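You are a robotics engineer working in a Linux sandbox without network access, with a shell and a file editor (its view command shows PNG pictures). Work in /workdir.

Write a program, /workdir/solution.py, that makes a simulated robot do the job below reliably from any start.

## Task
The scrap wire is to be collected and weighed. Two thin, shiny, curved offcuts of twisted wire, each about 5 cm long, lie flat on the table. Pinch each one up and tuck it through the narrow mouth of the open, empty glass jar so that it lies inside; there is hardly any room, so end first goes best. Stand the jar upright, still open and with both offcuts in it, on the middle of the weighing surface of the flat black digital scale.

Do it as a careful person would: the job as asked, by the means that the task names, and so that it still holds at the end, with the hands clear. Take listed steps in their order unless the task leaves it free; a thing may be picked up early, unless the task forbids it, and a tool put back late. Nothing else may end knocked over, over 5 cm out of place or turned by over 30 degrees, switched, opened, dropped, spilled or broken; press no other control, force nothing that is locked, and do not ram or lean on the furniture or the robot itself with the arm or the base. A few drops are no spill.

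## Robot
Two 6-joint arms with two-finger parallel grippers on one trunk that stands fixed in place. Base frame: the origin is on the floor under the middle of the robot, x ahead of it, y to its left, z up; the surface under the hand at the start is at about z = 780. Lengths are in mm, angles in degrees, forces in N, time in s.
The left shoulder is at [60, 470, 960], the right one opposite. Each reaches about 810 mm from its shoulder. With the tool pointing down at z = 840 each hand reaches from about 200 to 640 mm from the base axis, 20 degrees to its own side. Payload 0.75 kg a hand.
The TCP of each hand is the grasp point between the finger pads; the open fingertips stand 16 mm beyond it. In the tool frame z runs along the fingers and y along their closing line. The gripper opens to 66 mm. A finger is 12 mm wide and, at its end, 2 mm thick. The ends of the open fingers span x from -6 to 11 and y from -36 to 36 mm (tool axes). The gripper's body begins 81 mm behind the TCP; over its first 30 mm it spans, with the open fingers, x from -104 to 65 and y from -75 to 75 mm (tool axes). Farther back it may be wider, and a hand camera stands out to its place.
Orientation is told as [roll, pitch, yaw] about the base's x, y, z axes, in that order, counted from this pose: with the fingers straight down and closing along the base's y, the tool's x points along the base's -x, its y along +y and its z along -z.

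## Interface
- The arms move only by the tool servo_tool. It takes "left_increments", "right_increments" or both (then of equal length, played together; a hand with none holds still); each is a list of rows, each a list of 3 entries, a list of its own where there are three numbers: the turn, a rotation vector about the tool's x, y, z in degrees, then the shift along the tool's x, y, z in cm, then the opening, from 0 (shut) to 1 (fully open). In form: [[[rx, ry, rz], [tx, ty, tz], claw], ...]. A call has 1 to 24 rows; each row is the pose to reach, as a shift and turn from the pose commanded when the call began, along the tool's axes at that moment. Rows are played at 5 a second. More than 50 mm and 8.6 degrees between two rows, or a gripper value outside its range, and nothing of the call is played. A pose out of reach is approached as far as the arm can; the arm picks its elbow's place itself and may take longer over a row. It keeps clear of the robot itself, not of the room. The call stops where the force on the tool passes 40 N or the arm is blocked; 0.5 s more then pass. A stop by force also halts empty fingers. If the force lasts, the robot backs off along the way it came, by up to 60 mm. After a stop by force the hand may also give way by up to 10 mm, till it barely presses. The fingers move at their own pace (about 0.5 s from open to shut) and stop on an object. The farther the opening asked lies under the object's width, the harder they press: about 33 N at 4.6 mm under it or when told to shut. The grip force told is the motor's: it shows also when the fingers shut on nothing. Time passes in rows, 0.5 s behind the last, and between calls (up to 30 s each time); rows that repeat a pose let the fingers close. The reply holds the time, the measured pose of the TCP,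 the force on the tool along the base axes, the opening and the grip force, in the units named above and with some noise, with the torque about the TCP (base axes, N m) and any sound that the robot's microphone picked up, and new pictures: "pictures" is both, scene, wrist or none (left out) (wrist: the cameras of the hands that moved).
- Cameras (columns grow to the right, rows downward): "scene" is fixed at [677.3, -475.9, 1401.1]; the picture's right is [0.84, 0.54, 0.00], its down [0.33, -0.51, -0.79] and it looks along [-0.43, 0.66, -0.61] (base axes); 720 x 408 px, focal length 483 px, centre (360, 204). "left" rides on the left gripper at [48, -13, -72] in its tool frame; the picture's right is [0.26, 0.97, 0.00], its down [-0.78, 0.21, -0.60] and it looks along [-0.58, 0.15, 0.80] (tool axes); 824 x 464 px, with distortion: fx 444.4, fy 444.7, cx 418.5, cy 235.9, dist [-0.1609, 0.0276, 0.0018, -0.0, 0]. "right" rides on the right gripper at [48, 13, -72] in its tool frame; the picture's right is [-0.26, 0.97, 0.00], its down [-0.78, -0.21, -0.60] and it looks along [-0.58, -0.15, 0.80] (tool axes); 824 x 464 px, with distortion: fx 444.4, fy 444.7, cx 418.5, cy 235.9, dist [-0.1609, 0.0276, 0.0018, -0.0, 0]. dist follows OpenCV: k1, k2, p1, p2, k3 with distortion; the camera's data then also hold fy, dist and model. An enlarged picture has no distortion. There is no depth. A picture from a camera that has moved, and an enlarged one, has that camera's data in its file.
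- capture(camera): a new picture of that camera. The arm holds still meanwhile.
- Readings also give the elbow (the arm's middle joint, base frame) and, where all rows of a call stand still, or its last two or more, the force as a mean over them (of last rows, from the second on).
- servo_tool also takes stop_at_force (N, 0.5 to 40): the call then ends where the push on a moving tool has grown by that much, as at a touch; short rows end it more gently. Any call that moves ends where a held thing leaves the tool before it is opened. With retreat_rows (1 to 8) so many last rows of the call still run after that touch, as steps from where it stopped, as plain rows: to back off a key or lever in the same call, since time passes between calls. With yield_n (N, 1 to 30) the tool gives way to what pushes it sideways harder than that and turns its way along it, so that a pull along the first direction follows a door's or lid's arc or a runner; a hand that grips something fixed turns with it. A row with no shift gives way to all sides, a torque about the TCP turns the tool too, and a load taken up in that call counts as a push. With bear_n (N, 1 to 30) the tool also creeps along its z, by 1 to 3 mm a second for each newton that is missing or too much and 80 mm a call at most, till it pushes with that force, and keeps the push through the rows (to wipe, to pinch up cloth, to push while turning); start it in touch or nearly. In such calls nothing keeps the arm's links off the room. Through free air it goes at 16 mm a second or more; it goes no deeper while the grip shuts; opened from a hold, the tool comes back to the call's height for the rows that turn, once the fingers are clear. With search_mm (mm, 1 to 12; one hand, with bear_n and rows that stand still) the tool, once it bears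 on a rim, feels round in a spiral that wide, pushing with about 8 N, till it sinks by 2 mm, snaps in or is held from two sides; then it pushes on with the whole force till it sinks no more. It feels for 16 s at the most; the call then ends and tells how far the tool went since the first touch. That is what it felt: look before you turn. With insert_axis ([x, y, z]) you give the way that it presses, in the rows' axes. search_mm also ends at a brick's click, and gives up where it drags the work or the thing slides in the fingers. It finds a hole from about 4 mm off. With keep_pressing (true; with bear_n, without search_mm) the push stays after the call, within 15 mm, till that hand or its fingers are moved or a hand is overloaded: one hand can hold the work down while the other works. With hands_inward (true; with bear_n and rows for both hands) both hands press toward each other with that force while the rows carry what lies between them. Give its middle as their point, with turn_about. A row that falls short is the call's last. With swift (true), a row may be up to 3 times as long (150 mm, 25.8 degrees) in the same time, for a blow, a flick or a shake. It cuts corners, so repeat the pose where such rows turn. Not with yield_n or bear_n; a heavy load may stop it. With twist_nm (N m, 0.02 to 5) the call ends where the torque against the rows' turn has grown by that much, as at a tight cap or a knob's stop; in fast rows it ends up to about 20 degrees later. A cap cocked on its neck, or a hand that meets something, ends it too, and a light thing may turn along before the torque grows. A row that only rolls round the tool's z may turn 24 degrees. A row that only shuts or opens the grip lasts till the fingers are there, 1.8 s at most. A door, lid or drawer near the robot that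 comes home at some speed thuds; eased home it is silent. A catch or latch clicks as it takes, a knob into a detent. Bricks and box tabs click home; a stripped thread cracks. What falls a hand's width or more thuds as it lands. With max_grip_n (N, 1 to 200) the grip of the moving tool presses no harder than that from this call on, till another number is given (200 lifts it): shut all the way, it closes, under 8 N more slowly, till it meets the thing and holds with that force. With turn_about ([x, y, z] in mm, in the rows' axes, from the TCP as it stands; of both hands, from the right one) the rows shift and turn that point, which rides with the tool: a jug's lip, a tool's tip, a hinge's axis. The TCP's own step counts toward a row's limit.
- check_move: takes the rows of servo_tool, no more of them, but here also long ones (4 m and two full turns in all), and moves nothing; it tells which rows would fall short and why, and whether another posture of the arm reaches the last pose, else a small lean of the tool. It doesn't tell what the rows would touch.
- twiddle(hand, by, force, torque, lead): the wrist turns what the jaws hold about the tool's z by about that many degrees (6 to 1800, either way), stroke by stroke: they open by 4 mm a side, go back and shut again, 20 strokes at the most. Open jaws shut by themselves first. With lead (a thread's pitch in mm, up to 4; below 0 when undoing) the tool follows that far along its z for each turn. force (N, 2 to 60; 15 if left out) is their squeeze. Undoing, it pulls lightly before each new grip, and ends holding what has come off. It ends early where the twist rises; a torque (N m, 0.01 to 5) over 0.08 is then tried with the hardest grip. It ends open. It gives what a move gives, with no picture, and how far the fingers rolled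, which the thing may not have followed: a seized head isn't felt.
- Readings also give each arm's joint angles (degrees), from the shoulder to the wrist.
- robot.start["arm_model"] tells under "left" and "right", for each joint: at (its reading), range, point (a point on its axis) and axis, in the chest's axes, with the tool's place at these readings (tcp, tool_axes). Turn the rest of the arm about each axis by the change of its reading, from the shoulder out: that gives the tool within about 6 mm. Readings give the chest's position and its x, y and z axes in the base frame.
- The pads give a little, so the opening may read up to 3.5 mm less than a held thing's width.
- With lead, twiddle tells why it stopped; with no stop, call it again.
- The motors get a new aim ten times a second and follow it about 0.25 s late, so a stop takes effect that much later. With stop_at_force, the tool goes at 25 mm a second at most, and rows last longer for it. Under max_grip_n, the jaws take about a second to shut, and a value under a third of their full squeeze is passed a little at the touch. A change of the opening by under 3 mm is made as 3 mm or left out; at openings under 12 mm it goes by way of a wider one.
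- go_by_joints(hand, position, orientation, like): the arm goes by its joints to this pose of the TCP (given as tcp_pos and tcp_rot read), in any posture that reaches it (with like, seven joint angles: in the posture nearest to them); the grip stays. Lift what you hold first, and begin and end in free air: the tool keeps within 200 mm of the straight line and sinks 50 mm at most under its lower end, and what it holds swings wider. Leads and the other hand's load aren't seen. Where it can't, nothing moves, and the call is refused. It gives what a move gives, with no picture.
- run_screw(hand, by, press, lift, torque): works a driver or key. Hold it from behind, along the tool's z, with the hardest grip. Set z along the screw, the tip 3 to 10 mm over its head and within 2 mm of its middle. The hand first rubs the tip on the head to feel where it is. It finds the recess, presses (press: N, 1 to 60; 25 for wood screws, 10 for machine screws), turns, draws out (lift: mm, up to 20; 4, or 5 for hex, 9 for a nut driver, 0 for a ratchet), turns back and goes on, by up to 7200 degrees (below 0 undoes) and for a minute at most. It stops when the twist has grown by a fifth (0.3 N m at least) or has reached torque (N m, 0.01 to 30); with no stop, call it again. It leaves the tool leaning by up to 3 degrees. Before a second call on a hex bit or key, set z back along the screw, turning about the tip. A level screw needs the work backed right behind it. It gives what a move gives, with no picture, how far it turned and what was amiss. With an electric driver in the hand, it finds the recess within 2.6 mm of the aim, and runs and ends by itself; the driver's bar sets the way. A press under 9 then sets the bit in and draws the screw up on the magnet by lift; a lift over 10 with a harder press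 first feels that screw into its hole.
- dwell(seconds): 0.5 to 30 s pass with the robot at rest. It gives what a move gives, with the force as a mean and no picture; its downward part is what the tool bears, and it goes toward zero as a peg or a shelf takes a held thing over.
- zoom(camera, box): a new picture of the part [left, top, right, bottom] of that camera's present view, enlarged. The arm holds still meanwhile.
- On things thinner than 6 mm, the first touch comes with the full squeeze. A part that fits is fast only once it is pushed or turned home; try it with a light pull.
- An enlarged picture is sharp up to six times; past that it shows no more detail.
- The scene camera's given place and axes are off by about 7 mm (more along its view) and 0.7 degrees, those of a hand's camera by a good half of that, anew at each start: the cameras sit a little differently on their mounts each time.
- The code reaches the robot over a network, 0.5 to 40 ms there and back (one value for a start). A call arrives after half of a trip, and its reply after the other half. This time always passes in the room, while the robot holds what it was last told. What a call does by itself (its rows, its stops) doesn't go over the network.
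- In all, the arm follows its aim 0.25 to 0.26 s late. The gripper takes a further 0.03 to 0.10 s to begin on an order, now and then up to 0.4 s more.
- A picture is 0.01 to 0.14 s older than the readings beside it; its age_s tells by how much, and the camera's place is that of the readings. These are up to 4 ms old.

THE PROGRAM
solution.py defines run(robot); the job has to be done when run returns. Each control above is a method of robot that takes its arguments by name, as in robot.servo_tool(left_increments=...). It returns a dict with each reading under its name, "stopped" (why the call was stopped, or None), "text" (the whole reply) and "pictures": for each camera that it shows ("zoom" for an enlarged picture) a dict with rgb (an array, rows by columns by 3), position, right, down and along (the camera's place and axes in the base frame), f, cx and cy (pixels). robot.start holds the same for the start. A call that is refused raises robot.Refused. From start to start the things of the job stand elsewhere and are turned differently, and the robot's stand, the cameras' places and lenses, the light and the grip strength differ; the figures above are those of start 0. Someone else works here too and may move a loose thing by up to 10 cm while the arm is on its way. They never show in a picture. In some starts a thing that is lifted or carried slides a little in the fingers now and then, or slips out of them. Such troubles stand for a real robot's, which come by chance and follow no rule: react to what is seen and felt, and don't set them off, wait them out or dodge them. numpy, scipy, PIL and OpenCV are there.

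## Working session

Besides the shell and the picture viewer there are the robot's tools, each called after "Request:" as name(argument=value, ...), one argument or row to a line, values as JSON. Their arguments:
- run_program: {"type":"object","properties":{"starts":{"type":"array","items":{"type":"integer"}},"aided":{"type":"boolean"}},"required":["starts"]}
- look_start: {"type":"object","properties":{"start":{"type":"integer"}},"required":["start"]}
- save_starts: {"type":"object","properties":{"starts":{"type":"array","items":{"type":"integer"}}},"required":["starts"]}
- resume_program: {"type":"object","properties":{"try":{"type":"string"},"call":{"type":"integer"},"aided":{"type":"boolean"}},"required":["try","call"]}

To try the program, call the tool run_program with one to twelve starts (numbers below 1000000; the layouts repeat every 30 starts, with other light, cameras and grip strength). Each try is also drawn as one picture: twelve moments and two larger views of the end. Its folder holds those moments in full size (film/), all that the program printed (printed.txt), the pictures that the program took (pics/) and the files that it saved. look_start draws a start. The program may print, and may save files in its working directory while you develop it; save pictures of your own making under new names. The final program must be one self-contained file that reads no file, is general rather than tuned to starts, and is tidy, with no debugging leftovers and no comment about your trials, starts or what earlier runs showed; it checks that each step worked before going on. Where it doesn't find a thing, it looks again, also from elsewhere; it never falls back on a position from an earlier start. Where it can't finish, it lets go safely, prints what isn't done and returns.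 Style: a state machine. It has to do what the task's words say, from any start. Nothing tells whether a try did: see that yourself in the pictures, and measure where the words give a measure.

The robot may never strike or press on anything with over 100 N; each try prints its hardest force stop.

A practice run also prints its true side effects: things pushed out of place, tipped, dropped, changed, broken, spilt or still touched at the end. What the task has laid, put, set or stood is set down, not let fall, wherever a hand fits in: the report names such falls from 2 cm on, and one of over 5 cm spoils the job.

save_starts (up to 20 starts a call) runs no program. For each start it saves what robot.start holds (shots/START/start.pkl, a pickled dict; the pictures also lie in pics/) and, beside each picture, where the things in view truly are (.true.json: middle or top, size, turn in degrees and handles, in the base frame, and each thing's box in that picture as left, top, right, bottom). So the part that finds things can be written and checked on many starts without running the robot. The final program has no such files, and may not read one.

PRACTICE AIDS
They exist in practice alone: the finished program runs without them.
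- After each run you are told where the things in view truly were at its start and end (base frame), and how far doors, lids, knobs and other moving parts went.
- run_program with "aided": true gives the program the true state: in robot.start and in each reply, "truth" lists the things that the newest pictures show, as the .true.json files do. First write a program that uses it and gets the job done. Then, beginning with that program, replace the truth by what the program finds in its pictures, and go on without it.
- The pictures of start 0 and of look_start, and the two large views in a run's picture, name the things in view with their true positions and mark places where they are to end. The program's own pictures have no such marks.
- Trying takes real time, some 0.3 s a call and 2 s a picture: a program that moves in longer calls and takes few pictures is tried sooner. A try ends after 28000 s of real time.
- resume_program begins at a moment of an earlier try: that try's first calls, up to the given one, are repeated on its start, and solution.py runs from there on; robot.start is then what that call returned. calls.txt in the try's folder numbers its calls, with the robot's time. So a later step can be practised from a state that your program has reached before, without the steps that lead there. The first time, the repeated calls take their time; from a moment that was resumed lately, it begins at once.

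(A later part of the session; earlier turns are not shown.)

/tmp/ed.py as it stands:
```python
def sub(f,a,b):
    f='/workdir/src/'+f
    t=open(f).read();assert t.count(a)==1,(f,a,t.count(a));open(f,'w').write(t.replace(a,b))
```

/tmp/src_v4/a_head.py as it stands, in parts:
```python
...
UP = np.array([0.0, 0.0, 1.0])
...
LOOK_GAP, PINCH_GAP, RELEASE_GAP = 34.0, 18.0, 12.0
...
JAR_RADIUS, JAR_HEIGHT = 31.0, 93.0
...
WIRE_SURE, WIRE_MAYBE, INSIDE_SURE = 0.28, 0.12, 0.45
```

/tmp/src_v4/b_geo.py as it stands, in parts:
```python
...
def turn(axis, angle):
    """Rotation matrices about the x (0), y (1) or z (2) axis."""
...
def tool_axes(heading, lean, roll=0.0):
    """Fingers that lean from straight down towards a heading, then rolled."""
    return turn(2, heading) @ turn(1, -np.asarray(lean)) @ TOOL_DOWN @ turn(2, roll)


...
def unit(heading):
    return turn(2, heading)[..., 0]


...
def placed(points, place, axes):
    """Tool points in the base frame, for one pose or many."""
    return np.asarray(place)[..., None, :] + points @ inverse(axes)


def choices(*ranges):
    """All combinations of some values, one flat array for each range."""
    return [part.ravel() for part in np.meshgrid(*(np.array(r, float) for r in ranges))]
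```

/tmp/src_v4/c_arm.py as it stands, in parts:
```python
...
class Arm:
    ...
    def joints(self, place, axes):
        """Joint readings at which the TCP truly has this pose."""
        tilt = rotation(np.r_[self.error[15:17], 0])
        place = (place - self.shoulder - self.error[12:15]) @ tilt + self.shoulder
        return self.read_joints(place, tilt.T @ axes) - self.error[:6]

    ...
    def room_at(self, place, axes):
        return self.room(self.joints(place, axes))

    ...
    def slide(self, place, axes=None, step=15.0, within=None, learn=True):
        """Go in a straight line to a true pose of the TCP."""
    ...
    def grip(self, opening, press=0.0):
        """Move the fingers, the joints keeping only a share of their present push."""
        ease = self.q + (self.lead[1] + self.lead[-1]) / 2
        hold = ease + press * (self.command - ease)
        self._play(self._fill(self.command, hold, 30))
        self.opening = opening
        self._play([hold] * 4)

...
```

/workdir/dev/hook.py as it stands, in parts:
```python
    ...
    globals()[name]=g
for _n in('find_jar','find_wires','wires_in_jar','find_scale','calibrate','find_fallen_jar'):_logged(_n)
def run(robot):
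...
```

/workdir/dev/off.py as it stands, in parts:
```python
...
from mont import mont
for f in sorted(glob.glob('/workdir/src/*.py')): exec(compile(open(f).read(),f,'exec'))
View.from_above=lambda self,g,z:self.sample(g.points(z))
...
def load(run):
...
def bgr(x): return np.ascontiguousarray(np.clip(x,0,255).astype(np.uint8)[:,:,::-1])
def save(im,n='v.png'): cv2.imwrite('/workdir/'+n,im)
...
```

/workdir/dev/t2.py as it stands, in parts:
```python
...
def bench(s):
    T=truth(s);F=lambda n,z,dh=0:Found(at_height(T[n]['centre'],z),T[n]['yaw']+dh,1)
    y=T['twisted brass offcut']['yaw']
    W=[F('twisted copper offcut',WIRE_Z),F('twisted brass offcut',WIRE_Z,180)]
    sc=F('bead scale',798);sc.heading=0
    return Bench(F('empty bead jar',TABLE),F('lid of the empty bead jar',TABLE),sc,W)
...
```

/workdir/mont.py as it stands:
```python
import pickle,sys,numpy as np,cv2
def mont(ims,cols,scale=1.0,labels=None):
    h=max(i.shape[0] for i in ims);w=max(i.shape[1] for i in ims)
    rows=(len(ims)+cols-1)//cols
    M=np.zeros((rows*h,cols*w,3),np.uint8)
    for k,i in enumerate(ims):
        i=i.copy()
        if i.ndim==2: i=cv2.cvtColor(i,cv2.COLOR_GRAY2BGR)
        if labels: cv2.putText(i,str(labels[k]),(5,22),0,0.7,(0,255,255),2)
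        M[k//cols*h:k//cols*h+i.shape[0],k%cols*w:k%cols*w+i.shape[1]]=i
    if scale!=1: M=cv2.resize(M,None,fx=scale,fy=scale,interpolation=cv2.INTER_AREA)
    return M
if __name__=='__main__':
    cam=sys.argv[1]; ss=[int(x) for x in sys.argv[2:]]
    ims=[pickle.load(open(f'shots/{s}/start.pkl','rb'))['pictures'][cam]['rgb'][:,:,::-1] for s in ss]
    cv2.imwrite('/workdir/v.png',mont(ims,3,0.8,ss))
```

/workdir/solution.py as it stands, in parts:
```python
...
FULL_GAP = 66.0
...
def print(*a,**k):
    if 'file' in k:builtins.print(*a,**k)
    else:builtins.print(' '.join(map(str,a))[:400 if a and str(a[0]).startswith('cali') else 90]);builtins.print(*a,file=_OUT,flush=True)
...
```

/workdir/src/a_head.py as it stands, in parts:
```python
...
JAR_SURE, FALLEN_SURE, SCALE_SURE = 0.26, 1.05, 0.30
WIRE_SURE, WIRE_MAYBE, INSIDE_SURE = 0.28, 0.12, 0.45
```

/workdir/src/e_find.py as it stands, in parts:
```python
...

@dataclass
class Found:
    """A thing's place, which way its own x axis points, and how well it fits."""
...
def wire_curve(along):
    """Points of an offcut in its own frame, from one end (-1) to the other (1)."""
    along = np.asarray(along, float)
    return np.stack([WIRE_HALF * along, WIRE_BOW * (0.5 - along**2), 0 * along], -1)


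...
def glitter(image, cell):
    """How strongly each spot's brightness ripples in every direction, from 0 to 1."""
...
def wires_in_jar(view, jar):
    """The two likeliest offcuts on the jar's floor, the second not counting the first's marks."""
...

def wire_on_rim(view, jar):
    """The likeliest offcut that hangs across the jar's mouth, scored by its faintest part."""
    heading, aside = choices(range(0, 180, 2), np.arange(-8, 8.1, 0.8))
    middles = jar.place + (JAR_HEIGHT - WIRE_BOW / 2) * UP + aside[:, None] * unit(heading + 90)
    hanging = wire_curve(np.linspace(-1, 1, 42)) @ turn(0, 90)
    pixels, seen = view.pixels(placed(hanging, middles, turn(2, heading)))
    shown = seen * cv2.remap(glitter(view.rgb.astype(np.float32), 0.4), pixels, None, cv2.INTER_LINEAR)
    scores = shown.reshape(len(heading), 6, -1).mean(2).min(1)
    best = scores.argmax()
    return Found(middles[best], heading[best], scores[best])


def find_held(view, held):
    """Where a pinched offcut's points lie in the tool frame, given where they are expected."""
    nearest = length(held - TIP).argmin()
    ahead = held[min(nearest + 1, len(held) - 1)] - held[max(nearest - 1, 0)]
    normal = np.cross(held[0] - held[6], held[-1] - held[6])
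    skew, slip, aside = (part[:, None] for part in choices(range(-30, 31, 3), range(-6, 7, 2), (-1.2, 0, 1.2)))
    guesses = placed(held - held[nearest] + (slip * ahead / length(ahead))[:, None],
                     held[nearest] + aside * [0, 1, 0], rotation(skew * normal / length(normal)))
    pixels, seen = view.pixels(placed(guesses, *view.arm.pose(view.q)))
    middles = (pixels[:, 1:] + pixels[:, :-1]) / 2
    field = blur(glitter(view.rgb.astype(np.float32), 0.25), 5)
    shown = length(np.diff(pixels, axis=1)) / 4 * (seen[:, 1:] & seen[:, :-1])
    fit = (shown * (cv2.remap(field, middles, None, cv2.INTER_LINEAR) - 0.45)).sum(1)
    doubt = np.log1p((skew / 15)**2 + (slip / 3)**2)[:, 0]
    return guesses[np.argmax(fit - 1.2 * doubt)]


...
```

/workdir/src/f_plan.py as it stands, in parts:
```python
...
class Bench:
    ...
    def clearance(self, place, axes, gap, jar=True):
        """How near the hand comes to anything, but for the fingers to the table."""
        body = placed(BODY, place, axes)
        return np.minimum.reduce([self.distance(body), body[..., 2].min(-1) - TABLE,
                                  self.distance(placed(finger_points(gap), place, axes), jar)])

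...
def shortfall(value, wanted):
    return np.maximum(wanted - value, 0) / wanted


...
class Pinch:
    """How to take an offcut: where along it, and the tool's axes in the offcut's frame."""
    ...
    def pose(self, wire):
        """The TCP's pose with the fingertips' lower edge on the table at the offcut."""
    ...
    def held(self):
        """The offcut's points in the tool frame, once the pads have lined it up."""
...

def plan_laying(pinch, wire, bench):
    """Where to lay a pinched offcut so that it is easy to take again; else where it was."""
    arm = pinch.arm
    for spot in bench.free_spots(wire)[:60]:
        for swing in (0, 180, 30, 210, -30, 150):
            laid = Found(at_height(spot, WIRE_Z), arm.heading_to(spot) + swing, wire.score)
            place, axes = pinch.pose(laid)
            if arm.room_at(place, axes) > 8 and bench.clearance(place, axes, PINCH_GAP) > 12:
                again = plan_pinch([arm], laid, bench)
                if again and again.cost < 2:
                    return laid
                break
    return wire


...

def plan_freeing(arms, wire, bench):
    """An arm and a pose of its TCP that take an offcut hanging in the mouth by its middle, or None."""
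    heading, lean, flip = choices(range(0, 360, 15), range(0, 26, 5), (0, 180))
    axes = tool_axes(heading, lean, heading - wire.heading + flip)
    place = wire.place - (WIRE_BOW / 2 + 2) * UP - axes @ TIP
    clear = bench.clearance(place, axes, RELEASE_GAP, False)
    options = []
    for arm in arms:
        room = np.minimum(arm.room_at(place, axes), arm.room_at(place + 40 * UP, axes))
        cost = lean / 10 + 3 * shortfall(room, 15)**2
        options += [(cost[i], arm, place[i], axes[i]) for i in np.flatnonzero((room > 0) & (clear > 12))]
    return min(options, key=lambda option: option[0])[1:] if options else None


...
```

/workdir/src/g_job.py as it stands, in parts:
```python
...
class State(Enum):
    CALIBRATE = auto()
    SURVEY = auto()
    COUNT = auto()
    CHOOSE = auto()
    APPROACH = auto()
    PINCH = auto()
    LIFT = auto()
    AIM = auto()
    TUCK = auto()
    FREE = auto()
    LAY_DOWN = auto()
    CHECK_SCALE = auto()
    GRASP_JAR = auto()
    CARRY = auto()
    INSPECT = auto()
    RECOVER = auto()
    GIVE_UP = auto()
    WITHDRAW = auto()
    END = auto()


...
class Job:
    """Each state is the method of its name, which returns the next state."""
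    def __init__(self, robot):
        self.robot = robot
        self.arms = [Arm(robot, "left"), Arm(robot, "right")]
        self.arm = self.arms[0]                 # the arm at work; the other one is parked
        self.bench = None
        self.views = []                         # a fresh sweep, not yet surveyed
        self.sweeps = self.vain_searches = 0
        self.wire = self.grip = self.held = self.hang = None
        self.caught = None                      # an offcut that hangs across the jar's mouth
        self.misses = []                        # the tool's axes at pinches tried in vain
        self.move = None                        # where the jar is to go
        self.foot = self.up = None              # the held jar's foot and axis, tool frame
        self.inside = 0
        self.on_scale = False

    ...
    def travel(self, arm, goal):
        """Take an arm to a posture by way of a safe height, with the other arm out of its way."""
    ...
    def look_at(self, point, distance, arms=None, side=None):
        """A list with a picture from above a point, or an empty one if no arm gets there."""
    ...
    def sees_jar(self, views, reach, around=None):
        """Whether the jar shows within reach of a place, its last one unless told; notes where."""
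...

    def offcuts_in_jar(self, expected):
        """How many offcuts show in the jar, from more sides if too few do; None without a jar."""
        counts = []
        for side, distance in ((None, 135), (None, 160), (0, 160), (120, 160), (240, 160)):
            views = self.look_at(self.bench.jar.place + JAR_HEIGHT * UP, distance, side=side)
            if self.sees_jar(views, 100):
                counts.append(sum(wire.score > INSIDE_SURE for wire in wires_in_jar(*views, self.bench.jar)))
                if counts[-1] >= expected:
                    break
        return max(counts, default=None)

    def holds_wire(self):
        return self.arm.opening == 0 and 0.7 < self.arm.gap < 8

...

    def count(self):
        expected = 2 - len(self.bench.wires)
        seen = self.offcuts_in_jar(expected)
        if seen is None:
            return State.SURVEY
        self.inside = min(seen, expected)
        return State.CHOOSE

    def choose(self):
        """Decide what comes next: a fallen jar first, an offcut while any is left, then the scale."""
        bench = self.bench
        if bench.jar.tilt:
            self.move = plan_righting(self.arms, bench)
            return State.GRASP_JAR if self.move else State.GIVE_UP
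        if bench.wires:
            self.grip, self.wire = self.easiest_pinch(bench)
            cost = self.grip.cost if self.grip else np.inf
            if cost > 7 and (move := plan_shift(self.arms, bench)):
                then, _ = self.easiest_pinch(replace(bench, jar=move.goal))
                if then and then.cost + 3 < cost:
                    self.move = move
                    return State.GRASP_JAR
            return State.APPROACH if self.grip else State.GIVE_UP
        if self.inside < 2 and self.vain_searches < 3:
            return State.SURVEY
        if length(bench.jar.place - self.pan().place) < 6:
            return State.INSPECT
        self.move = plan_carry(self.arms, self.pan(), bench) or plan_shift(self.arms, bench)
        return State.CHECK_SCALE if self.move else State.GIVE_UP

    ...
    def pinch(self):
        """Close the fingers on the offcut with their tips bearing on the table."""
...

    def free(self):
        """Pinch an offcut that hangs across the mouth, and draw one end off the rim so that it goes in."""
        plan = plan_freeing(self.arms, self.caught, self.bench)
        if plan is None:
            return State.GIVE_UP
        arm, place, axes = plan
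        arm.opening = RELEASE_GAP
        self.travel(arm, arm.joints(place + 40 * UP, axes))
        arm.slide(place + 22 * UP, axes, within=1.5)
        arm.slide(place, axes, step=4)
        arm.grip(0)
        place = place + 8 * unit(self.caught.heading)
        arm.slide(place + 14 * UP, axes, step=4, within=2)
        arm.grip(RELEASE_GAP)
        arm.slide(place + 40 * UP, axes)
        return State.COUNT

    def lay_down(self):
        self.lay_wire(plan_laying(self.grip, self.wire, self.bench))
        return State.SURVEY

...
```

View /workdir/v.png

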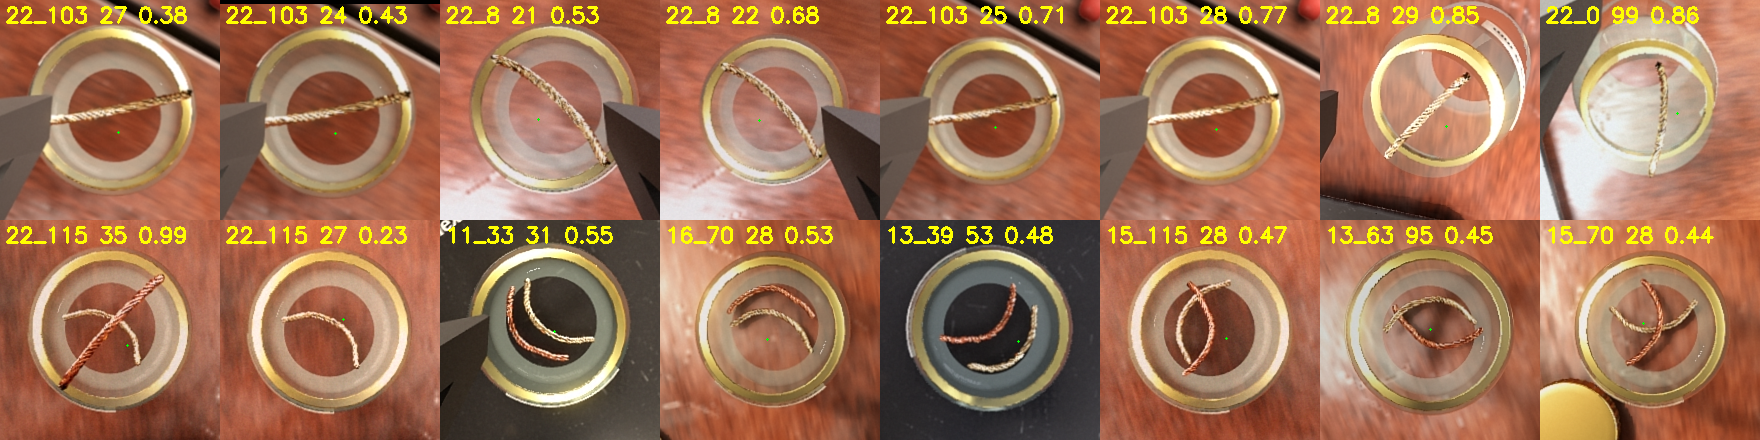

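```bash
cd /workdir; python - <<'E'
import re
exec(open('/tmp/ed.py').read())
def between(f,a,b,new):
    f='/workdir/src/'+f;t=open(f).read();i=t.index(a);j=t.index(b,i);open(f,'w').write(t[:i]+new+t[j:])
between('e_find.py','def wire_on_rim','def find_held','''def wire_on_rim(view, jar):
    """The likeliest offcut that hangs across the jar's mouth, scored by its faintest part.

    It is told as a flat one that has the same middle.
    """
    heading, aside, swing = choices(range(0, 180, 3), range(-6, 7), (70, 90, 110))
    chords = jar.place + JAR_HEIGHT * UP + aside[:, None] * unit(heading + 90)
    hanging = placed(wire_curve(np.linspace(-1, 1, 49)) - wire_curve(1) * [0, 1, 0],
                     chords, turn(2, heading) @ turn(0, -swing))
    pixels, seen = view.pixels(hanging)
    shown = cv2.remap(glitter(view.rgb.astype(np.float32), 0.4), pixels, None, cv2.INTER_LINEAR)
    parts = np.where(seen, shown, 0.8).reshape(-1, 7, 7).mean(2)
    scores = parts.min(1) * (seen.mean(1) > 0.75)
    best = (scores + parts.mean(1) * (scores > 0)).argmax()
    return Found(hanging[best, 24] - turn(2, heading[best]) @ wire_curve(0), heading[best], scores[best])


''')
between('f_plan.py','def plan_freeing','@dataclass\nclass Carry','')
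sub('f_plan.py','''def plan_laying(''','''def plan_unhooking(arms, wire, bench):
    """The best way to pinch the middle of an offcut that hangs in the jar's mouth, or None."""
    heading, lean, flip = choices(range(0, 360, 15), range(0, 26, 5), (0, 180))
    local = tool_axes(heading, lean, heading + flip)
    place, axes = Pinch(None, 0.0, local).pose(wire)
    clear = bench.clearance(place, axes, RELEASE_GAP, False)
    plans = []
    for arm in arms:
        room = np.minimum(arm.room_at(place, axes), arm.room_at(place + 40 * UP, axes))
        cost = lean / 10 + 3 * shortfall(room, 15)**2
        plans += [Pinch(arm, 0.0, local[i], cost[i]) for i in np.flatnonzero((room > 0) & (clear > 12))]
    return min(plans, key=lambda pinch: pinch.cost, default=None)


def plan_laying(''')
between('g_job.py','    def free(self)','    def lay_down','''    def unhook(self):
        """Take an offcut that hangs across the mouth off the jar, to start over with it."""
        self.grip = plan_unhooking(self.arms, self.wire, self.bench)
        if self.grip is None:
            return State.GIVE_UP
        arm = self.grip.arm
        place, axes = self.grip.pose(self.wire)
        self.held = self.grip.held()
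        arm.opening = RELEASE_GAP
        self.travel(arm, arm.joints(place + 40 * UP, axes))
        arm.slide(place + 22 * UP, axes, within=1.5)
        arm.slide(place - 2 * UP, axes, step=4)
        arm.grip(0)
        arm.slide(place + 40 * UP, axes, step=8)
        return State.LAY_DOWN if self.holds_wire() else State.RECOVER

''')
sub('g_job.py','    FREE = auto()\n','    UNHOOK = auto()\n')
sub('g_job.py','''        self.caught = None                      # an offcut that hangs across the jar's mouth
''','')
between('g_job.py','    def offcuts_in_jar','    def holds_wire','')
between('g_job.py','    def count(self)','    def choose','''    def count(self):
        """Look into the jar, from more sides if fewer offcuts show than should be there."""
        expected, counts = 2 - len(self.bench.wires), []
        for side, distance in ((None, 135), (None, 160), (0, 160), (120, 160), (240, 160)):
            views = self.look_at(self.bench.jar.place + JAR_HEIGHT * UP, distance, side=side)
            if not self.sees_jar(views, 100):
                continue
            self.wire = wire_on_rim(*views, self.bench.jar)
            if self.wire.score > ON_RIM_SURE:
                self.inside = min(self.inside, 1)
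                return State.UNHOOK
            counts.append(sum(wire.score > INSIDE_SURE for wire in wires_in_jar(*views, self.bench.jar)))
            if counts[-1] >= expected:
                break
        if not counts:
            return State.SURVEY
        self.inside = min(max(counts), expected)
        return State.CHOOSE

''')
sub('a_head.py','WIRE_SURE, WIRE_MAYBE, INSIDE_SURE = 0.28, 0.12, 0.45','WIRE_SURE, WIRE_MAYBE, INSIDE_SURE, ON_RIM_SURE = 0.28, 0.12, 0.45, 0.7')
E
python dev/t31.py 011 012 013 014 015 016 022
```

```text
pos 65 [0.83 0.85 0.87 0.88 0.89 0.9  0.91 0.92 0.92 0.92 0.92 0.92 0.93 0.93 0.94 0.94]
neg 273 [0.61 0.52 0.47 0.46 0.45 0.43 0.42 0.42 0.4  0.39 0.39 0.39 0.38 0.38 0.37 0.37]
```

View /workdir/v.png

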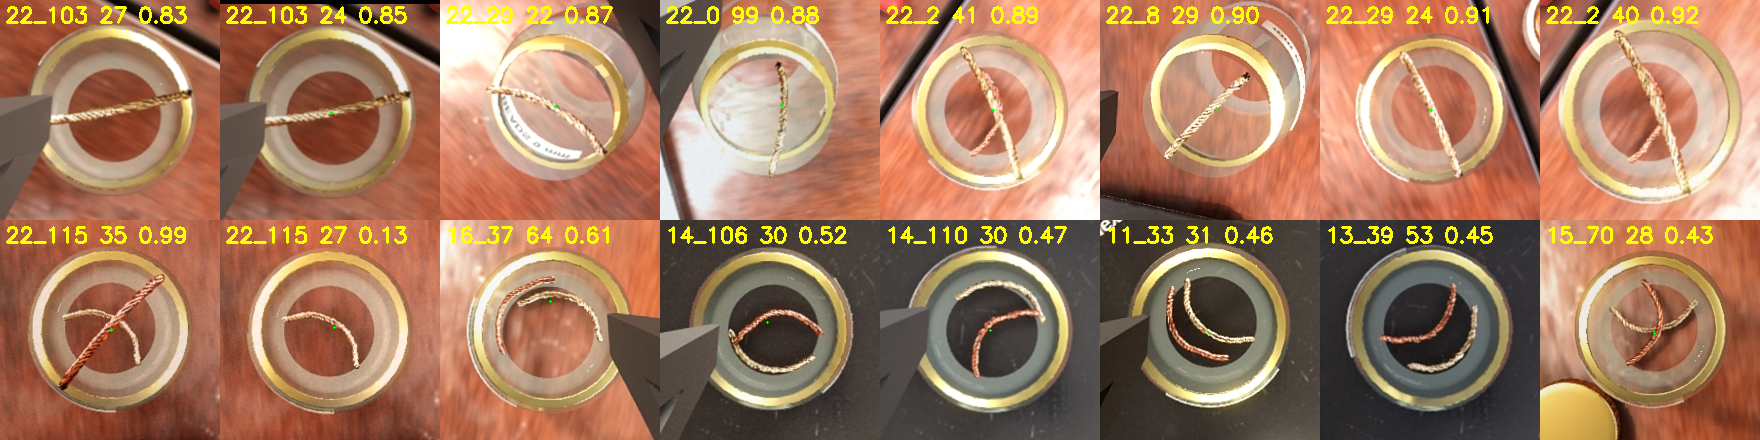

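```bash
cd /workdir; cat >> /tmp/ed.py <<'E'
def between(f,a,b,new):
    f='/workdir/src/'+f;t=open(f).read();i=t.index(a);j=t.index(b,i);open(f,'w').write(t[:i]+new+t[j:])
E
python - <<'E'
exec(open('/tmp/ed.py').read())
between('g_job.py','    def count(self)','    def choose','''    def count(self):
        """Look into the jar, from more sides if one offcut seems caught or too few show."""
        expected, counts, caught = 2 - len(self.bench.wires), [], []
        for side, distance in ((None, 135), (None, 160), (0, 160), (120, 160), (240, 160)):
            views = self.look_at(self.bench.jar.place + JAR_HEIGHT * UP, distance, side=side)
            if not self.sees_jar(views, 100):
                continue
            on_rim = wire_on_rim(*views, self.bench.jar)
            if on_rim.score > ON_RIM_SURE:
                caught.append(on_rim)
            else:
                counts.append(sum(wire.score > INSIDE_SURE for wire in wires_in_jar(*views, self.bench.jar)))
            if len(caught) == 2:
                self.wire, self.inside = caught[0], min(self.inside, 1)
                return State.UNHOOK
            if expected <= max(counts, default=-1):
                break
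        if not counts:
            return State.SURVEY
        self.inside = min(max(counts), expected)
        return State.CHOOSE

''')
E
sed -i "s/for _n in('find_jar',/for _n in('wire_on_rim','find_jar',/" dev/hook.py
cat > dev/sab_rim.py <<'E'

_aim=Job.aim;_n=[0]
def _sabrim(self):
    arm,b=self.arm,self.bench;want=int(abs(self.robot.start['left_tcp_pos'][0])*10)%2
    if _n[0]<0 or self.inside<want:return _aim(self)
    best=None
    for h in range(0,360,10):
        ax=turn(2,h)@self.grip.axes;W=self.held@ax.T;pl=b.jar.place+(JAR_HEIGHT+4)*UP-(W[0]+W[-1])/2
        room=min(arm.room_at(pl,ax),arm.room_at(pl+45*UP,ax))
        if room>2 and b.clearance(pl,ax,12,False)>12 and (best is None or room>best[0]):best=room,pl,ax
    if best is None:return _aim(self)
    _n[0]=-1;room,pl,ax=best;b.wires=[w for w in b.wires if w is not self.wire];print('SAB rim')
    self.travel(arm,arm.joints(pl+30*UP,ax));arm.slide(pl+10*UP,ax,within=0.8);arm.slide(pl,ax,step=3,within=0.8);arm.grip(10);arm.slide(pl+30*UP,ax,step=8)
    arm.opening=FULL_GAP
    return State.COUNT
Job.aim=_sabrim
E
./build.sh; cat dev/sab_rim.py >> solution.py; python -m py_compile solution.py; cp -r src /tmp/src_v5
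```

```text
(no output)
```

Request:
run_program(
  starts=[115,103,8,29,2],
)

```text
start 115: the program ran to its end; ended at 993 s after 537 calls; force stops 0; side effects: jar empty/cap was pushed out of place; jar empty is still touched; picture: runs/023_start115/film.png
truly, at the start (base frame, mm): twisted copper offcut middle [508.0, -110.0, 781.0], turned -88.0 degrees; empty bead jar middle [443.0, 17.0, 826.0], turned 131.0 degrees; twisted brass offcut middle [440.0, -178.0, 781.0], turned -111.0 degrees; bead scale pan top [438.0, 200.0, 798.0], turned -90.0 degrees; lid of the empty bead jar middle [320.0, -150.0, 787.0], turned -90.0 degrees; bead scale tare button middle [334.0, 145.0, 799.0], slid to -0.0 (shut 0.0, open 2.0); bead scale middle [420.0, 200.0, 789.0], turned -90.0 degrees; tree pendant in its resin mould middle [605.0, -95.0, 786.0], turned -90.0 degrees; coiler crank middle [605.0, 262.0, 899.0], turned to 0.0 degrees (shut 0.0, open 360.0); lacy copper tree middle [651.0, -339.0, 846.0], turned -90.0 degrees; pliers middle [671.0, -18.0, 788.0], turned 0.0 degrees
truly, at the end (base frame, mm): twisted copper offcut middle [508.0, -110.0, 781.0], turned -88.0 degrees; empty bead jar middle [377.0, 472.0, 1036.0], turned 81.0 degrees; twisted brass offcut middle [383.0, 489.0, 994.0], turned -20.0 degrees; bead scale pan top [438.0, 200.0, 798.0], turned -90.0 degrees; trailing bead plant middle [603.0, -447.0, 837.0], turned -90.0 degrees; coiler crank middle [605.0, 262.0, 899.0], turned to 0.0 degrees (shut 0.0, open 360.0); flat copper tree middle [608.0, -561.0, 821.0], turned -90.0 degrees; dusting brush middle [605.0, 630.0, 788.0], turned -90.0 degrees; bead scale middle [420.0, 200.0, 789.0], turned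 -90.0 degrees; mixed chip tree middle [710.0, -467.0, 843.0], turned -90.0 degrees; lacy copper tree middle [651.0, -339.0, 846.0], turned -90.0 degrees; little copper tree middle [611.0, -653.0, 820.0], turned -90.0 degrees; coiler reel middle [678.0, 350.0, 820.0], turned to 0.0 degrees (shut 0.0, open 360.0); turquoise sapling set in fresh resin middle [688.0, 519.0, 830.0], turned -90.0 degrees; lime bead wisteria middle [712.0, -594.0, 850.0], turned -90.0 degrees; bead scale tare button middle [334.0, 145.0, 799.0], slid to -0.0 (shut 0.0, open 2.0)
truly, parts that move: bead scale tare button slides from 0 (shut) to 2 (open) mm: -0 at the start, -0 to -0 on the way, -0 at the end; coiler crank turns from 0 (shut) to 360 (open) degrees: 0 at the start, 0 to 0 on the way, 0 at the end; coiler reel turns from 0 (shut) to 360 (open) degrees: 0 at the start, 0 to 0 on the way, 0 at the end; turntable switch slides from 0 (shut) to 16 (open) mm: 0 at the start, 0 to 0 on the way, 0 at the end; turntable plate turns from 0 (shut) to 360 (open) degrees: 0 at the start, 0 to 0 on the way, 0 at the end
SAB rim
Not done: only 0 of the 2 offcuts were seen in the jar.
Not done: the jar was not seen standing on the middle of the scale.
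cali surv coun choo appr pinc lift coun unho lay_ surv surv surv choo gras carr surv surv surv surv surv surv surv surv surv surv give with

start 103: the program ran to its end; ended at 434 s after 239 calls; force stops 0; side effects: none; picture: runs/023_start103/film.png
truly, at the start (base frame, mm): twisted copper offcut middle [457.0, -65.0, 781.0], turned 105.0 degrees; empty bead jar middle [515.0, 81.0, 826.0], turned 127.0 degrees; twisted brass offcut middle [310.0, 66.0, 781.0], turned 50.0 degrees; bead scale pan top [438.0, 250.0, 798.0], turned -90.0 degrees; lid of the empty bead jar middle [320.0, -100.0, 787.0], turned -90.0 degrees; bead scale tare button middle [334.0, 195.0, 799.0], slid to -0.0 (shut 0.0, open 2.0); bead scale middle [420.0, 250.0, 789.0], turned -90.0 degrees; coiler crank middle [605.0, 312.0, 899.0], turned to 0.0 degrees (shut 0.0, open 360.0); tree pendant in its resin mould middle [605.0, -45.0, 786.0], turned -90.0 degrees
truly, at the end (base frame, mm): twisted copper offcut middle [437.0, 237.0, 805.0], turned -6.0 degrees; empty bead jar middle [439.0, 248.0, 844.0], turned 130.0 degrees; twisted brass offcut middle [436.0, 244.0, 803.0], turned -54.0 degrees; bead scale pan top [438.0, 250.0, 798.0], turned -90.0 degrees; coiler crank middle [605.0, 312.0, 899.0], turned to 0.0 degrees (shut 0.0, open 360.0); trailing bead plant middle [603.0, -397.0, 837.0], turned -90.0 degrees; flat copper tree middle [608.0, -511.0, 821.0], turned -90.0 degrees; bead scale middle [420.0, 250.0, 789.0], turned -90.0 degrees; little copper tree middle [611.0, -603.0, 820.0], turned -90.0 degrees; bead scale tare button middle [334.0, 195.0, 799.0], slid to -0.0 (shut 0.0, open 2.0); coiler reel middle [678.0, 400.0, 820.0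], turned to 0.0 degrees (shut 0.0, open 360.0); mixed chip tree middle [710.0, -417.0, 843.0], turned -90.0 degrees; small bead plant middle [592.0, -685.0, 815.0], turned -90.0 degrees; lime bead wisteria middle [712.0, -544.0, 850.0], turned -90.0 degrees; lacy copper tree middle [651.0, -289.0, 846.0], turned -90.0 degrees; dusting brush middle [605.0, 680.0, 788.0], turned -90.0 degrees
truly, parts that move: bead scale tare button slides from 0 (shut) to 2 (open) mm: -0 at the start, -0 to -0 on the way, -0 at the end; coiler crank turns from 0 (shut) to 360 (open) degrees: 0 at the start, 0 to 0 on the way, 0 at the end; coiler reel turns from 0 (shut) to 360 (open) degrees: 0 at the start, 0 to 0 on the way, 0 at the end; turntable switch slides from 0 (shut) to 16 (open) mm: 0 at the start, 0 to 0 on the way, 0 at the end
SAB rim
cali surv coun choo appr pinc lift coun unho reco surv coun unho lay_ surv coun choo appr pinc lift aim tuck coun choo appr pinc lift aim tuck coun choo chec gras carr coun choo insp with

start 8: the program ran to its end; ended at 366 s after 199 calls; force stops 0; side effects: none; picture: runs/023_start8/film.png
truly, at the start (base frame, mm): twisted copper offcut middle [493.0, -30.0, 781.0], turned -109.0 degrees; empty bead jar middle [330.0, 68.0, 826.0], turned -66.0 degrees; twisted brass offcut middle [410.0, -64.0, 781.0], turned 45.0 degrees; bead scale pan top [438.0, 250.0, 798.0], turned -90.0 degrees; lid of the empty bead jar middle [320.0, -100.0, 787.0], turned -90.0 degrees; bead scale tare button middle [334.0, 195.0, 799.0], slid to -0.0 (shut 0.0, open 2.0); bead scale middle [420.0, 250.0, 789.0], turned -90.0 degrees; coiler crank middle [605.0, 312.0, 899.0], turned to 0.0 degrees (shut 0.0, open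 360.0); tree pendant in its resin mould middle [605.0, -45.0, 786.0], turned -90.0 degrees
truly, at the end (base frame, mm): twisted copper offcut middle [447.0, 252.0, 803.0], turned 109.0 degrees; empty bead jar middle [437.0, 250.0, 844.0], turned -43.0 degrees; twisted brass offcut middle [424.0, 251.0, 803.0], turned -88.0 degrees; bead scale pan top [438.0, 250.0, 798.0], turned -90.0 degrees; coiler crank middle [605.0, 312.0, 899.0], turned to 0.0 degrees (shut 0.0, open 360.0); trailing bead plant middle [603.0, -397.0, 837.0], turned -90.0 degrees; flat copper tree middle [608.0, -511.0, 821.0], turned -90.0 degrees; bead scale middle [420.0, 250.0, 789.0], turned -90.0 degrees; little copper tree middle [611.0, -604.0, 820.0], turned -90.0 degrees; bead scale tare button middle [334.0, 195.0, 799.0], slid to -0.0 (shut 0.0, open 2.0); coiler reel middle [678.0, 400.0, 820.0], turned to 0.0 degrees (shut 0.0, open 360.0); mixed chip tree middle [710.0, -417.0, 843.0], turned -90.0 degrees; small bead plant middle [592.0, -686.0, 815.0], turned -90.0 degrees; lime bead wisteria middle [712.0, -544.0, 850.0], turned -90.0 degrees; dusting brush middle [605.0, 680.0, 788.0], turned -90.0 degrees; turquoise sapling set in fresh resin middle [688.0, 568.0, 830.0], turned -90.0 degrees
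truly, parts that move: bead scale tare button slides from 0 (shut) to 2 (open) mm: -0 at the start, -0 to -0 on the way, -0 at the end; coiler crank turns from 0 (shut) to 360 (open) degrees: 0 at the start, 0 to 0 on the way, 0 at the end; coiler reel turns from 0 (shut) to 360 (open) degrees: 0 at the start, 0 to 0 on the way, 0 at the end; turntable switch slides from 0 (shut) to 16 (open) mm: 0 at the start, 0 to 0 on the way, 0 at the end
SAB rim
cali surv coun choo appr pinc lift coun unho lay_ surv coun choo appr pinc lift aim tuck coun choo appr pinc lift aim tuck coun choo chec gras carr coun choo insp with

start 29: the program ran to its end; ended at 339 s after 191 calls; force stops 0; side effects: none; picture: runs/023_start29/film.png
truly, at the start (base frame, mm): twisted copper offcut middle [415.0, -150.0, 781.0], turned 36.0 degrees; empty bead jar middle [522.0, -59.0, 826.0], turned -88.0 degrees; twisted brass offcut middle [487.0, 46.0, 781.0], turned 141.0 degrees; bead scale pan top [438.0, 250.0, 798.0], turned -90.0 degrees; lid of the empty bead jar middle [320.0, -100.0, 787.0], turned -90.0 degrees; bead scale tare button middle [334.0, 195.0, 799.0], slid to -0.0 (shut 0.0, open 2.0); bead scale middle [420.0, 250.0, 789.0], turned -90.0 degrees; coiler crank middle [605.0, 312.0, 899.0], turned to 0.0 degrees (shut 0.0, open 360.0); tree pendant in its resin mould middle [605.0, -45.0, 786.0], turned -90.0 degrees
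truly, at the end (base frame, mm): twisted copper offcut middle [442.0, 245.0, 803.0], turned -171.0 degrees; empty bead jar middle [442.0, 249.0, 844.0], turned -73.0 degrees; twisted brass offcut middle [436.0, 254.0, 803.0], turned 24.0 degrees; bead scale pan top [438.0, 250.0, 798.0], turned -90.0 degrees; coiler crank middle [605.0, 312.0, 899.0], turned to 0.0 degrees (shut 0.0, open 360.0); trailing bead plant middle [603.0, -397.0, 837.0], turned -90.0 degrees; flat copper tree middle [608.0, -511.0, 821.0], turned -90.0 degrees; bead scale middle [420.0, 250.0, 789.0], turned -90.0 degrees; little copper tree middle [611.0, -604.0, 820.0], turned -90.0 degrees; bead scale tare button middle [334.0, 195.0, 799.0], slid to -0.0 (shut 0.0, open 2.0); coiler reel middle [678.0, 400.0, 820.0], turned to 0.0 degrees (shut 0.0, open 360.0); mixed chip tree middle [710.0, -417.0, 843.0], turned -90.0 degrees; small bead plant middle [592.0, -686.0, 815.0], turned -90.0 degrees; lime bead wisteria middle [712.0, -544.0, 850.0], turned -90.0 degrees; dusting brush middle [605.0, 680.0, 788.0], turned -90.0 degrees; lacy copper tree middle [651.0, -289.0, 846.0], turned -90.0 degrees
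truly, parts that move: bead scale tare button slides from 0 (shut) to 2 (open) mm: -0 at the start, -0 to -0 on the way, -0 at the end; coiler crank turns from 0 (shut) to 360 (open) degrees: 0 at the start, 0 to 0 on the way, 0 at the end; coiler reel turns from 0 (shut) to 360 (open) degrees: 0 at the start, 0 to 0 on the way, 0 at the end; turntable switch slides from 0 (shut) to 16 (open) mm: 0 at the start, 0 to 0 on the way, 0 at the end
SAB rim
cali surv coun choo appr pinc lift aim tuck coun choo appr pinc lift coun unho lay_ surv coun choo appr pinc lift aim tuck coun choo chec gras carr coun choo insp with

start 2: the program ran to its end; ended at 346 s after 189 calls; force stops 0; side effects: none; picture: runs/023_start2/film.png
truly, at the start (base frame, mm): twisted copper offcut middle [509.0, -239.0, 781.0], turned -136.0 degrees; empty bead jar middle [520.0, 28.0, 826.0], turned -151.0 degrees; twisted brass offcut middle [395.0, 5.0, 781.0], turned -70.0 degrees; bead scale pan top [438.0, 200.0, 798.0], turned -90.0 degrees; lid of the empty bead jar middle [320.0, -150.0, 787.0], turned -90.0 degrees; bead scale tare button middle [334.0, 145.0, 799.0], slid to -0.0 (shut 0.0, open 2.0); bead scale middle [420.0, 200.0, 789.0], turned -90.0 degrees; tree pendant in its resin mould middle [605.0, -95.0, 786.0], turned -90.0 degrees; coiler crank middle [605.0, 262.0, 899.0], turned to 0.0 degrees (shut 0.0, open 360.0); lacy copper tree middle [651.0, -339.0, 846.0], turned -90.0 degrees
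truly, at the end (base frame, mm): twisted copper offcut middle [445.0, 184.0, 803.0], turned 15.0 degrees; empty bead jar middle [441.0, 201.0, 844.0], turned -143.0 degrees; twisted brass offcut middle [443.0, 203.0, 803.0], turned -130.0 degrees; bead scale pan top [438.0, 200.0, 798.0], turned -90.0 degrees; trailing bead plant middle [603.0, -447.0, 837.0], turned -90.0 degrees; coiler crank middle [605.0, 262.0, 899.0], turned to 0.0 degrees (shut 0.0, open 360.0); flat copper tree middle [608.0, -561.0, 821.0], turned -90.0 degrees; mixed chip tree middle [710.0, -467.0, 843.0], turned -90.0 degrees; bead scale middle [420.0, 200.0, 789.0], turned -90.0 degrees; lacy copper tree middle [651.0, -339.0, 846.0], turned -90.0 degrees; dusting brush middle [605.0, 630.0, 788.0], turned -90.0 degrees; little copper tree middle [611.0, -653.0, 820.0], turned -90.0 degrees; coiler reel middle [678.0, 350.0, 820.0], turned to 0.0 degrees (shut 0.0, open 360.0); turquoise sapling set in fresh resin middle [688.0, 519.0, 830.0], turned -90.0 degrees; lime bead wisteria middle [712.0, -594.0, 850.0], turned -90.0 degrees; olive pebble tree middle [738.0, -366.0, 850.0], turned -90.0 degrees
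truly, parts that move: bead scale tare button slides from 0 (shut) to 2 (open) mm: -0 at the start, -0 to -0 on the way, -0 at the end; coiler crank turns from 0 (shut) to 360 (open) degrees: 0 at the start, 0 to 0 on the way, 0 at the end; coiler reel turns from 0 (shut) to 360 (open) degrees: 0 at the start, 0 to 0 on the way, 0 at the end; turntable switch slides from 0 (shut) to 16 (open) mm: 0 at the start, 0 to 0 on the way, 0 at the end
SAB rim
cali surv coun choo appr pinc lift aim tuck coun choo appr pinc lift coun unho lay_ surv coun choo appr pinc lift aim tuck coun choo chec gras carr coun choo insp with
```

```bash
cd /workdir; sed -n '/== unhook/,/== survey/p' runs/023_start115/log.txt | cut -c1-170 | head -24; grep -B12 -m1 '== unhook' runs/023_start115/log.txt | grep -v '^    [lr] ' | cut -c1-170; python - <<'E'
exec(open('/workdir/dev/off.py').read())
import glob
F=sorted(glob.glob('/workdir/runs/023_start115/film/*.png'));print([f.split('/')[-1] for f in F])
A,V,D=load('023_start115');i=[k for k,v in enumerate(V) if v.tag=='count'];print(i)
ims=[cv2.resize(cv2.imread(f),(824,464)) for f in F[2:4]]+[bgr(V[k].rgb) for k in (i[-2],i[-1],i[-1]+1,i[-1]+2)]
save(mont(ims,3,0.75,['f2','f3','count','count','next','next']))
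E
```

```text
== unhook inside 0
    r 20 tcp [ 374.  -473.4 1100.6] q [ -0.2 -11.6  95.2   0.1  89.2  -0.2] lead [-0.  -1.3 -0.3 -0.3  0.6 -0.2] gap 65.8 F [13.  1.  5.] t 117.1
    l 22 tcp [367.2  38.  913.2] q [ 54.1  38.7  60.1   1.5  78.8 109.4] lead [ 0.  -0.3  0.1  0.1 -0.2  0. ] gap 11.8 F [ 3. -5.  7.] t 122.8
    l 3 tcp [370.3  39.9 895. ] q [ 53.9  39.6  62.    1.   76.  109.5] lead [-0.1 -0.4  0.2  0.1 -0.3 -0.1] gap 11.8 F [ 3. -4.  6.] t 124.0
    l 2 tcp [369.   39.3 892.7] q [ 53.9  39.6  62.5   1.4  75.6 109.3] lead [-0.1 -0.4 -0.3  0.2  0.2 -0.3] gap 11.8 F [ 2. -3.  6.] t 125.0
    l 7 tcp [369.1  38.4 871.6] q [ 53.8  40.9  64.2   1.7  72.4 108.9] lead [-0.  -0.4  0.3 -0.1 -0.3  0.1] gap 11.8 F [ 2. -1.  5.] t 127.0
    l 1 tcp [369.3  38.3 871.5] q [ 53.8  40.9  64.2   1.5  72.4 109. ] lead [-0.  -1.1 -0.3  0.1  0.  -0.2] gap 11.8 F [ 7. -9.  3.] t 127.8
    l 4 tcp [369.2  37.9 871.3] q [ 53.8  40.8  64.4   1.7  72.1 108.9] lead [-0.  -1.  -0.4 -0.1  0.3 -0.1] gap 1.7 F [  6. -10.   3.] t 129.3
    l 7 tcp [368.4  39.7 904.4] q [ 54.   39.9  59.6   1.3  79.3 109.1] lead [ 0.1 -3.  -0.5 -0.2 -0.2  0.3] gap 1.7 F [ -2.   2. -10.] t 131.3
== lay_down inside 0
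    l 13 tcp [368.5  38.8 894.9] q [ 54.1  39.4  62.3   1.1  75.8 109.3] lead [ 0.  -0.3  0.   0.  -0.   0.1] gap 1.7 F [ 3. -3.  6.] t 140.0
    l 6 tcp [368.9  39.1 871.9] q [ 53.9  40.9  64.1   1.4  72.8 109.2] lead [-0.1 -0.4  0.4  0.1 -0.5  0.2] gap 1.7 F [ 4. -4.  6.] t 141.7
    l 1 tcp [369.   39.  871.8] q [ 53.8  40.9  64.1   1.5  72.8 109.1] lead [ 0.  -1.2 -0.2 -0.2 -0.  -0. ] gap 1.7 F [-1.  0.  0.] t 142.5
    l 4 tcp [369.   38.9 871.9] q [ 53.8  40.9  64.1   1.5  72.8 109.3] lead [ 0.  -1.3 -0.2 -0.2 -0.1 -0.2] gap 14.3 F [ 6. -8.  2.] t 144.0
    l 3 tcp [368.1  40.6 884.7] q [ 53.9  40.6  62.2   1.3  76.  109.1] lead [-0.  -3.3 -0.7 -0.2 -0.  -0. ] gap 14.3 F [ -1.   1. -10.] t 145.2
== survey inside 0
== count inside 0
  look 20 right count
   find_jar [([362.7, 38.7, 780.0], 0, 0.61)]
   wire_on_rim [([372.8, 32.2, 859.0], 57, 0.92)]
  look 21 right count
   find_jar [([362.3, 38.7, 780.0], 0, 0.59)]
   wire_on_rim [([372.0, 31.6, 859.0], 54, 0.94)]
== unhook inside 0
['00_0s.png', '01_37s.png', '02_60s.png', '03_107s.png', '04_161s.png', '05_235s.png', '06_304s.png', '07_424s.png', '08_598s.png', '09_789s.png', '10_880s.png', '11_993s.png']
[16, 20, 21]
```

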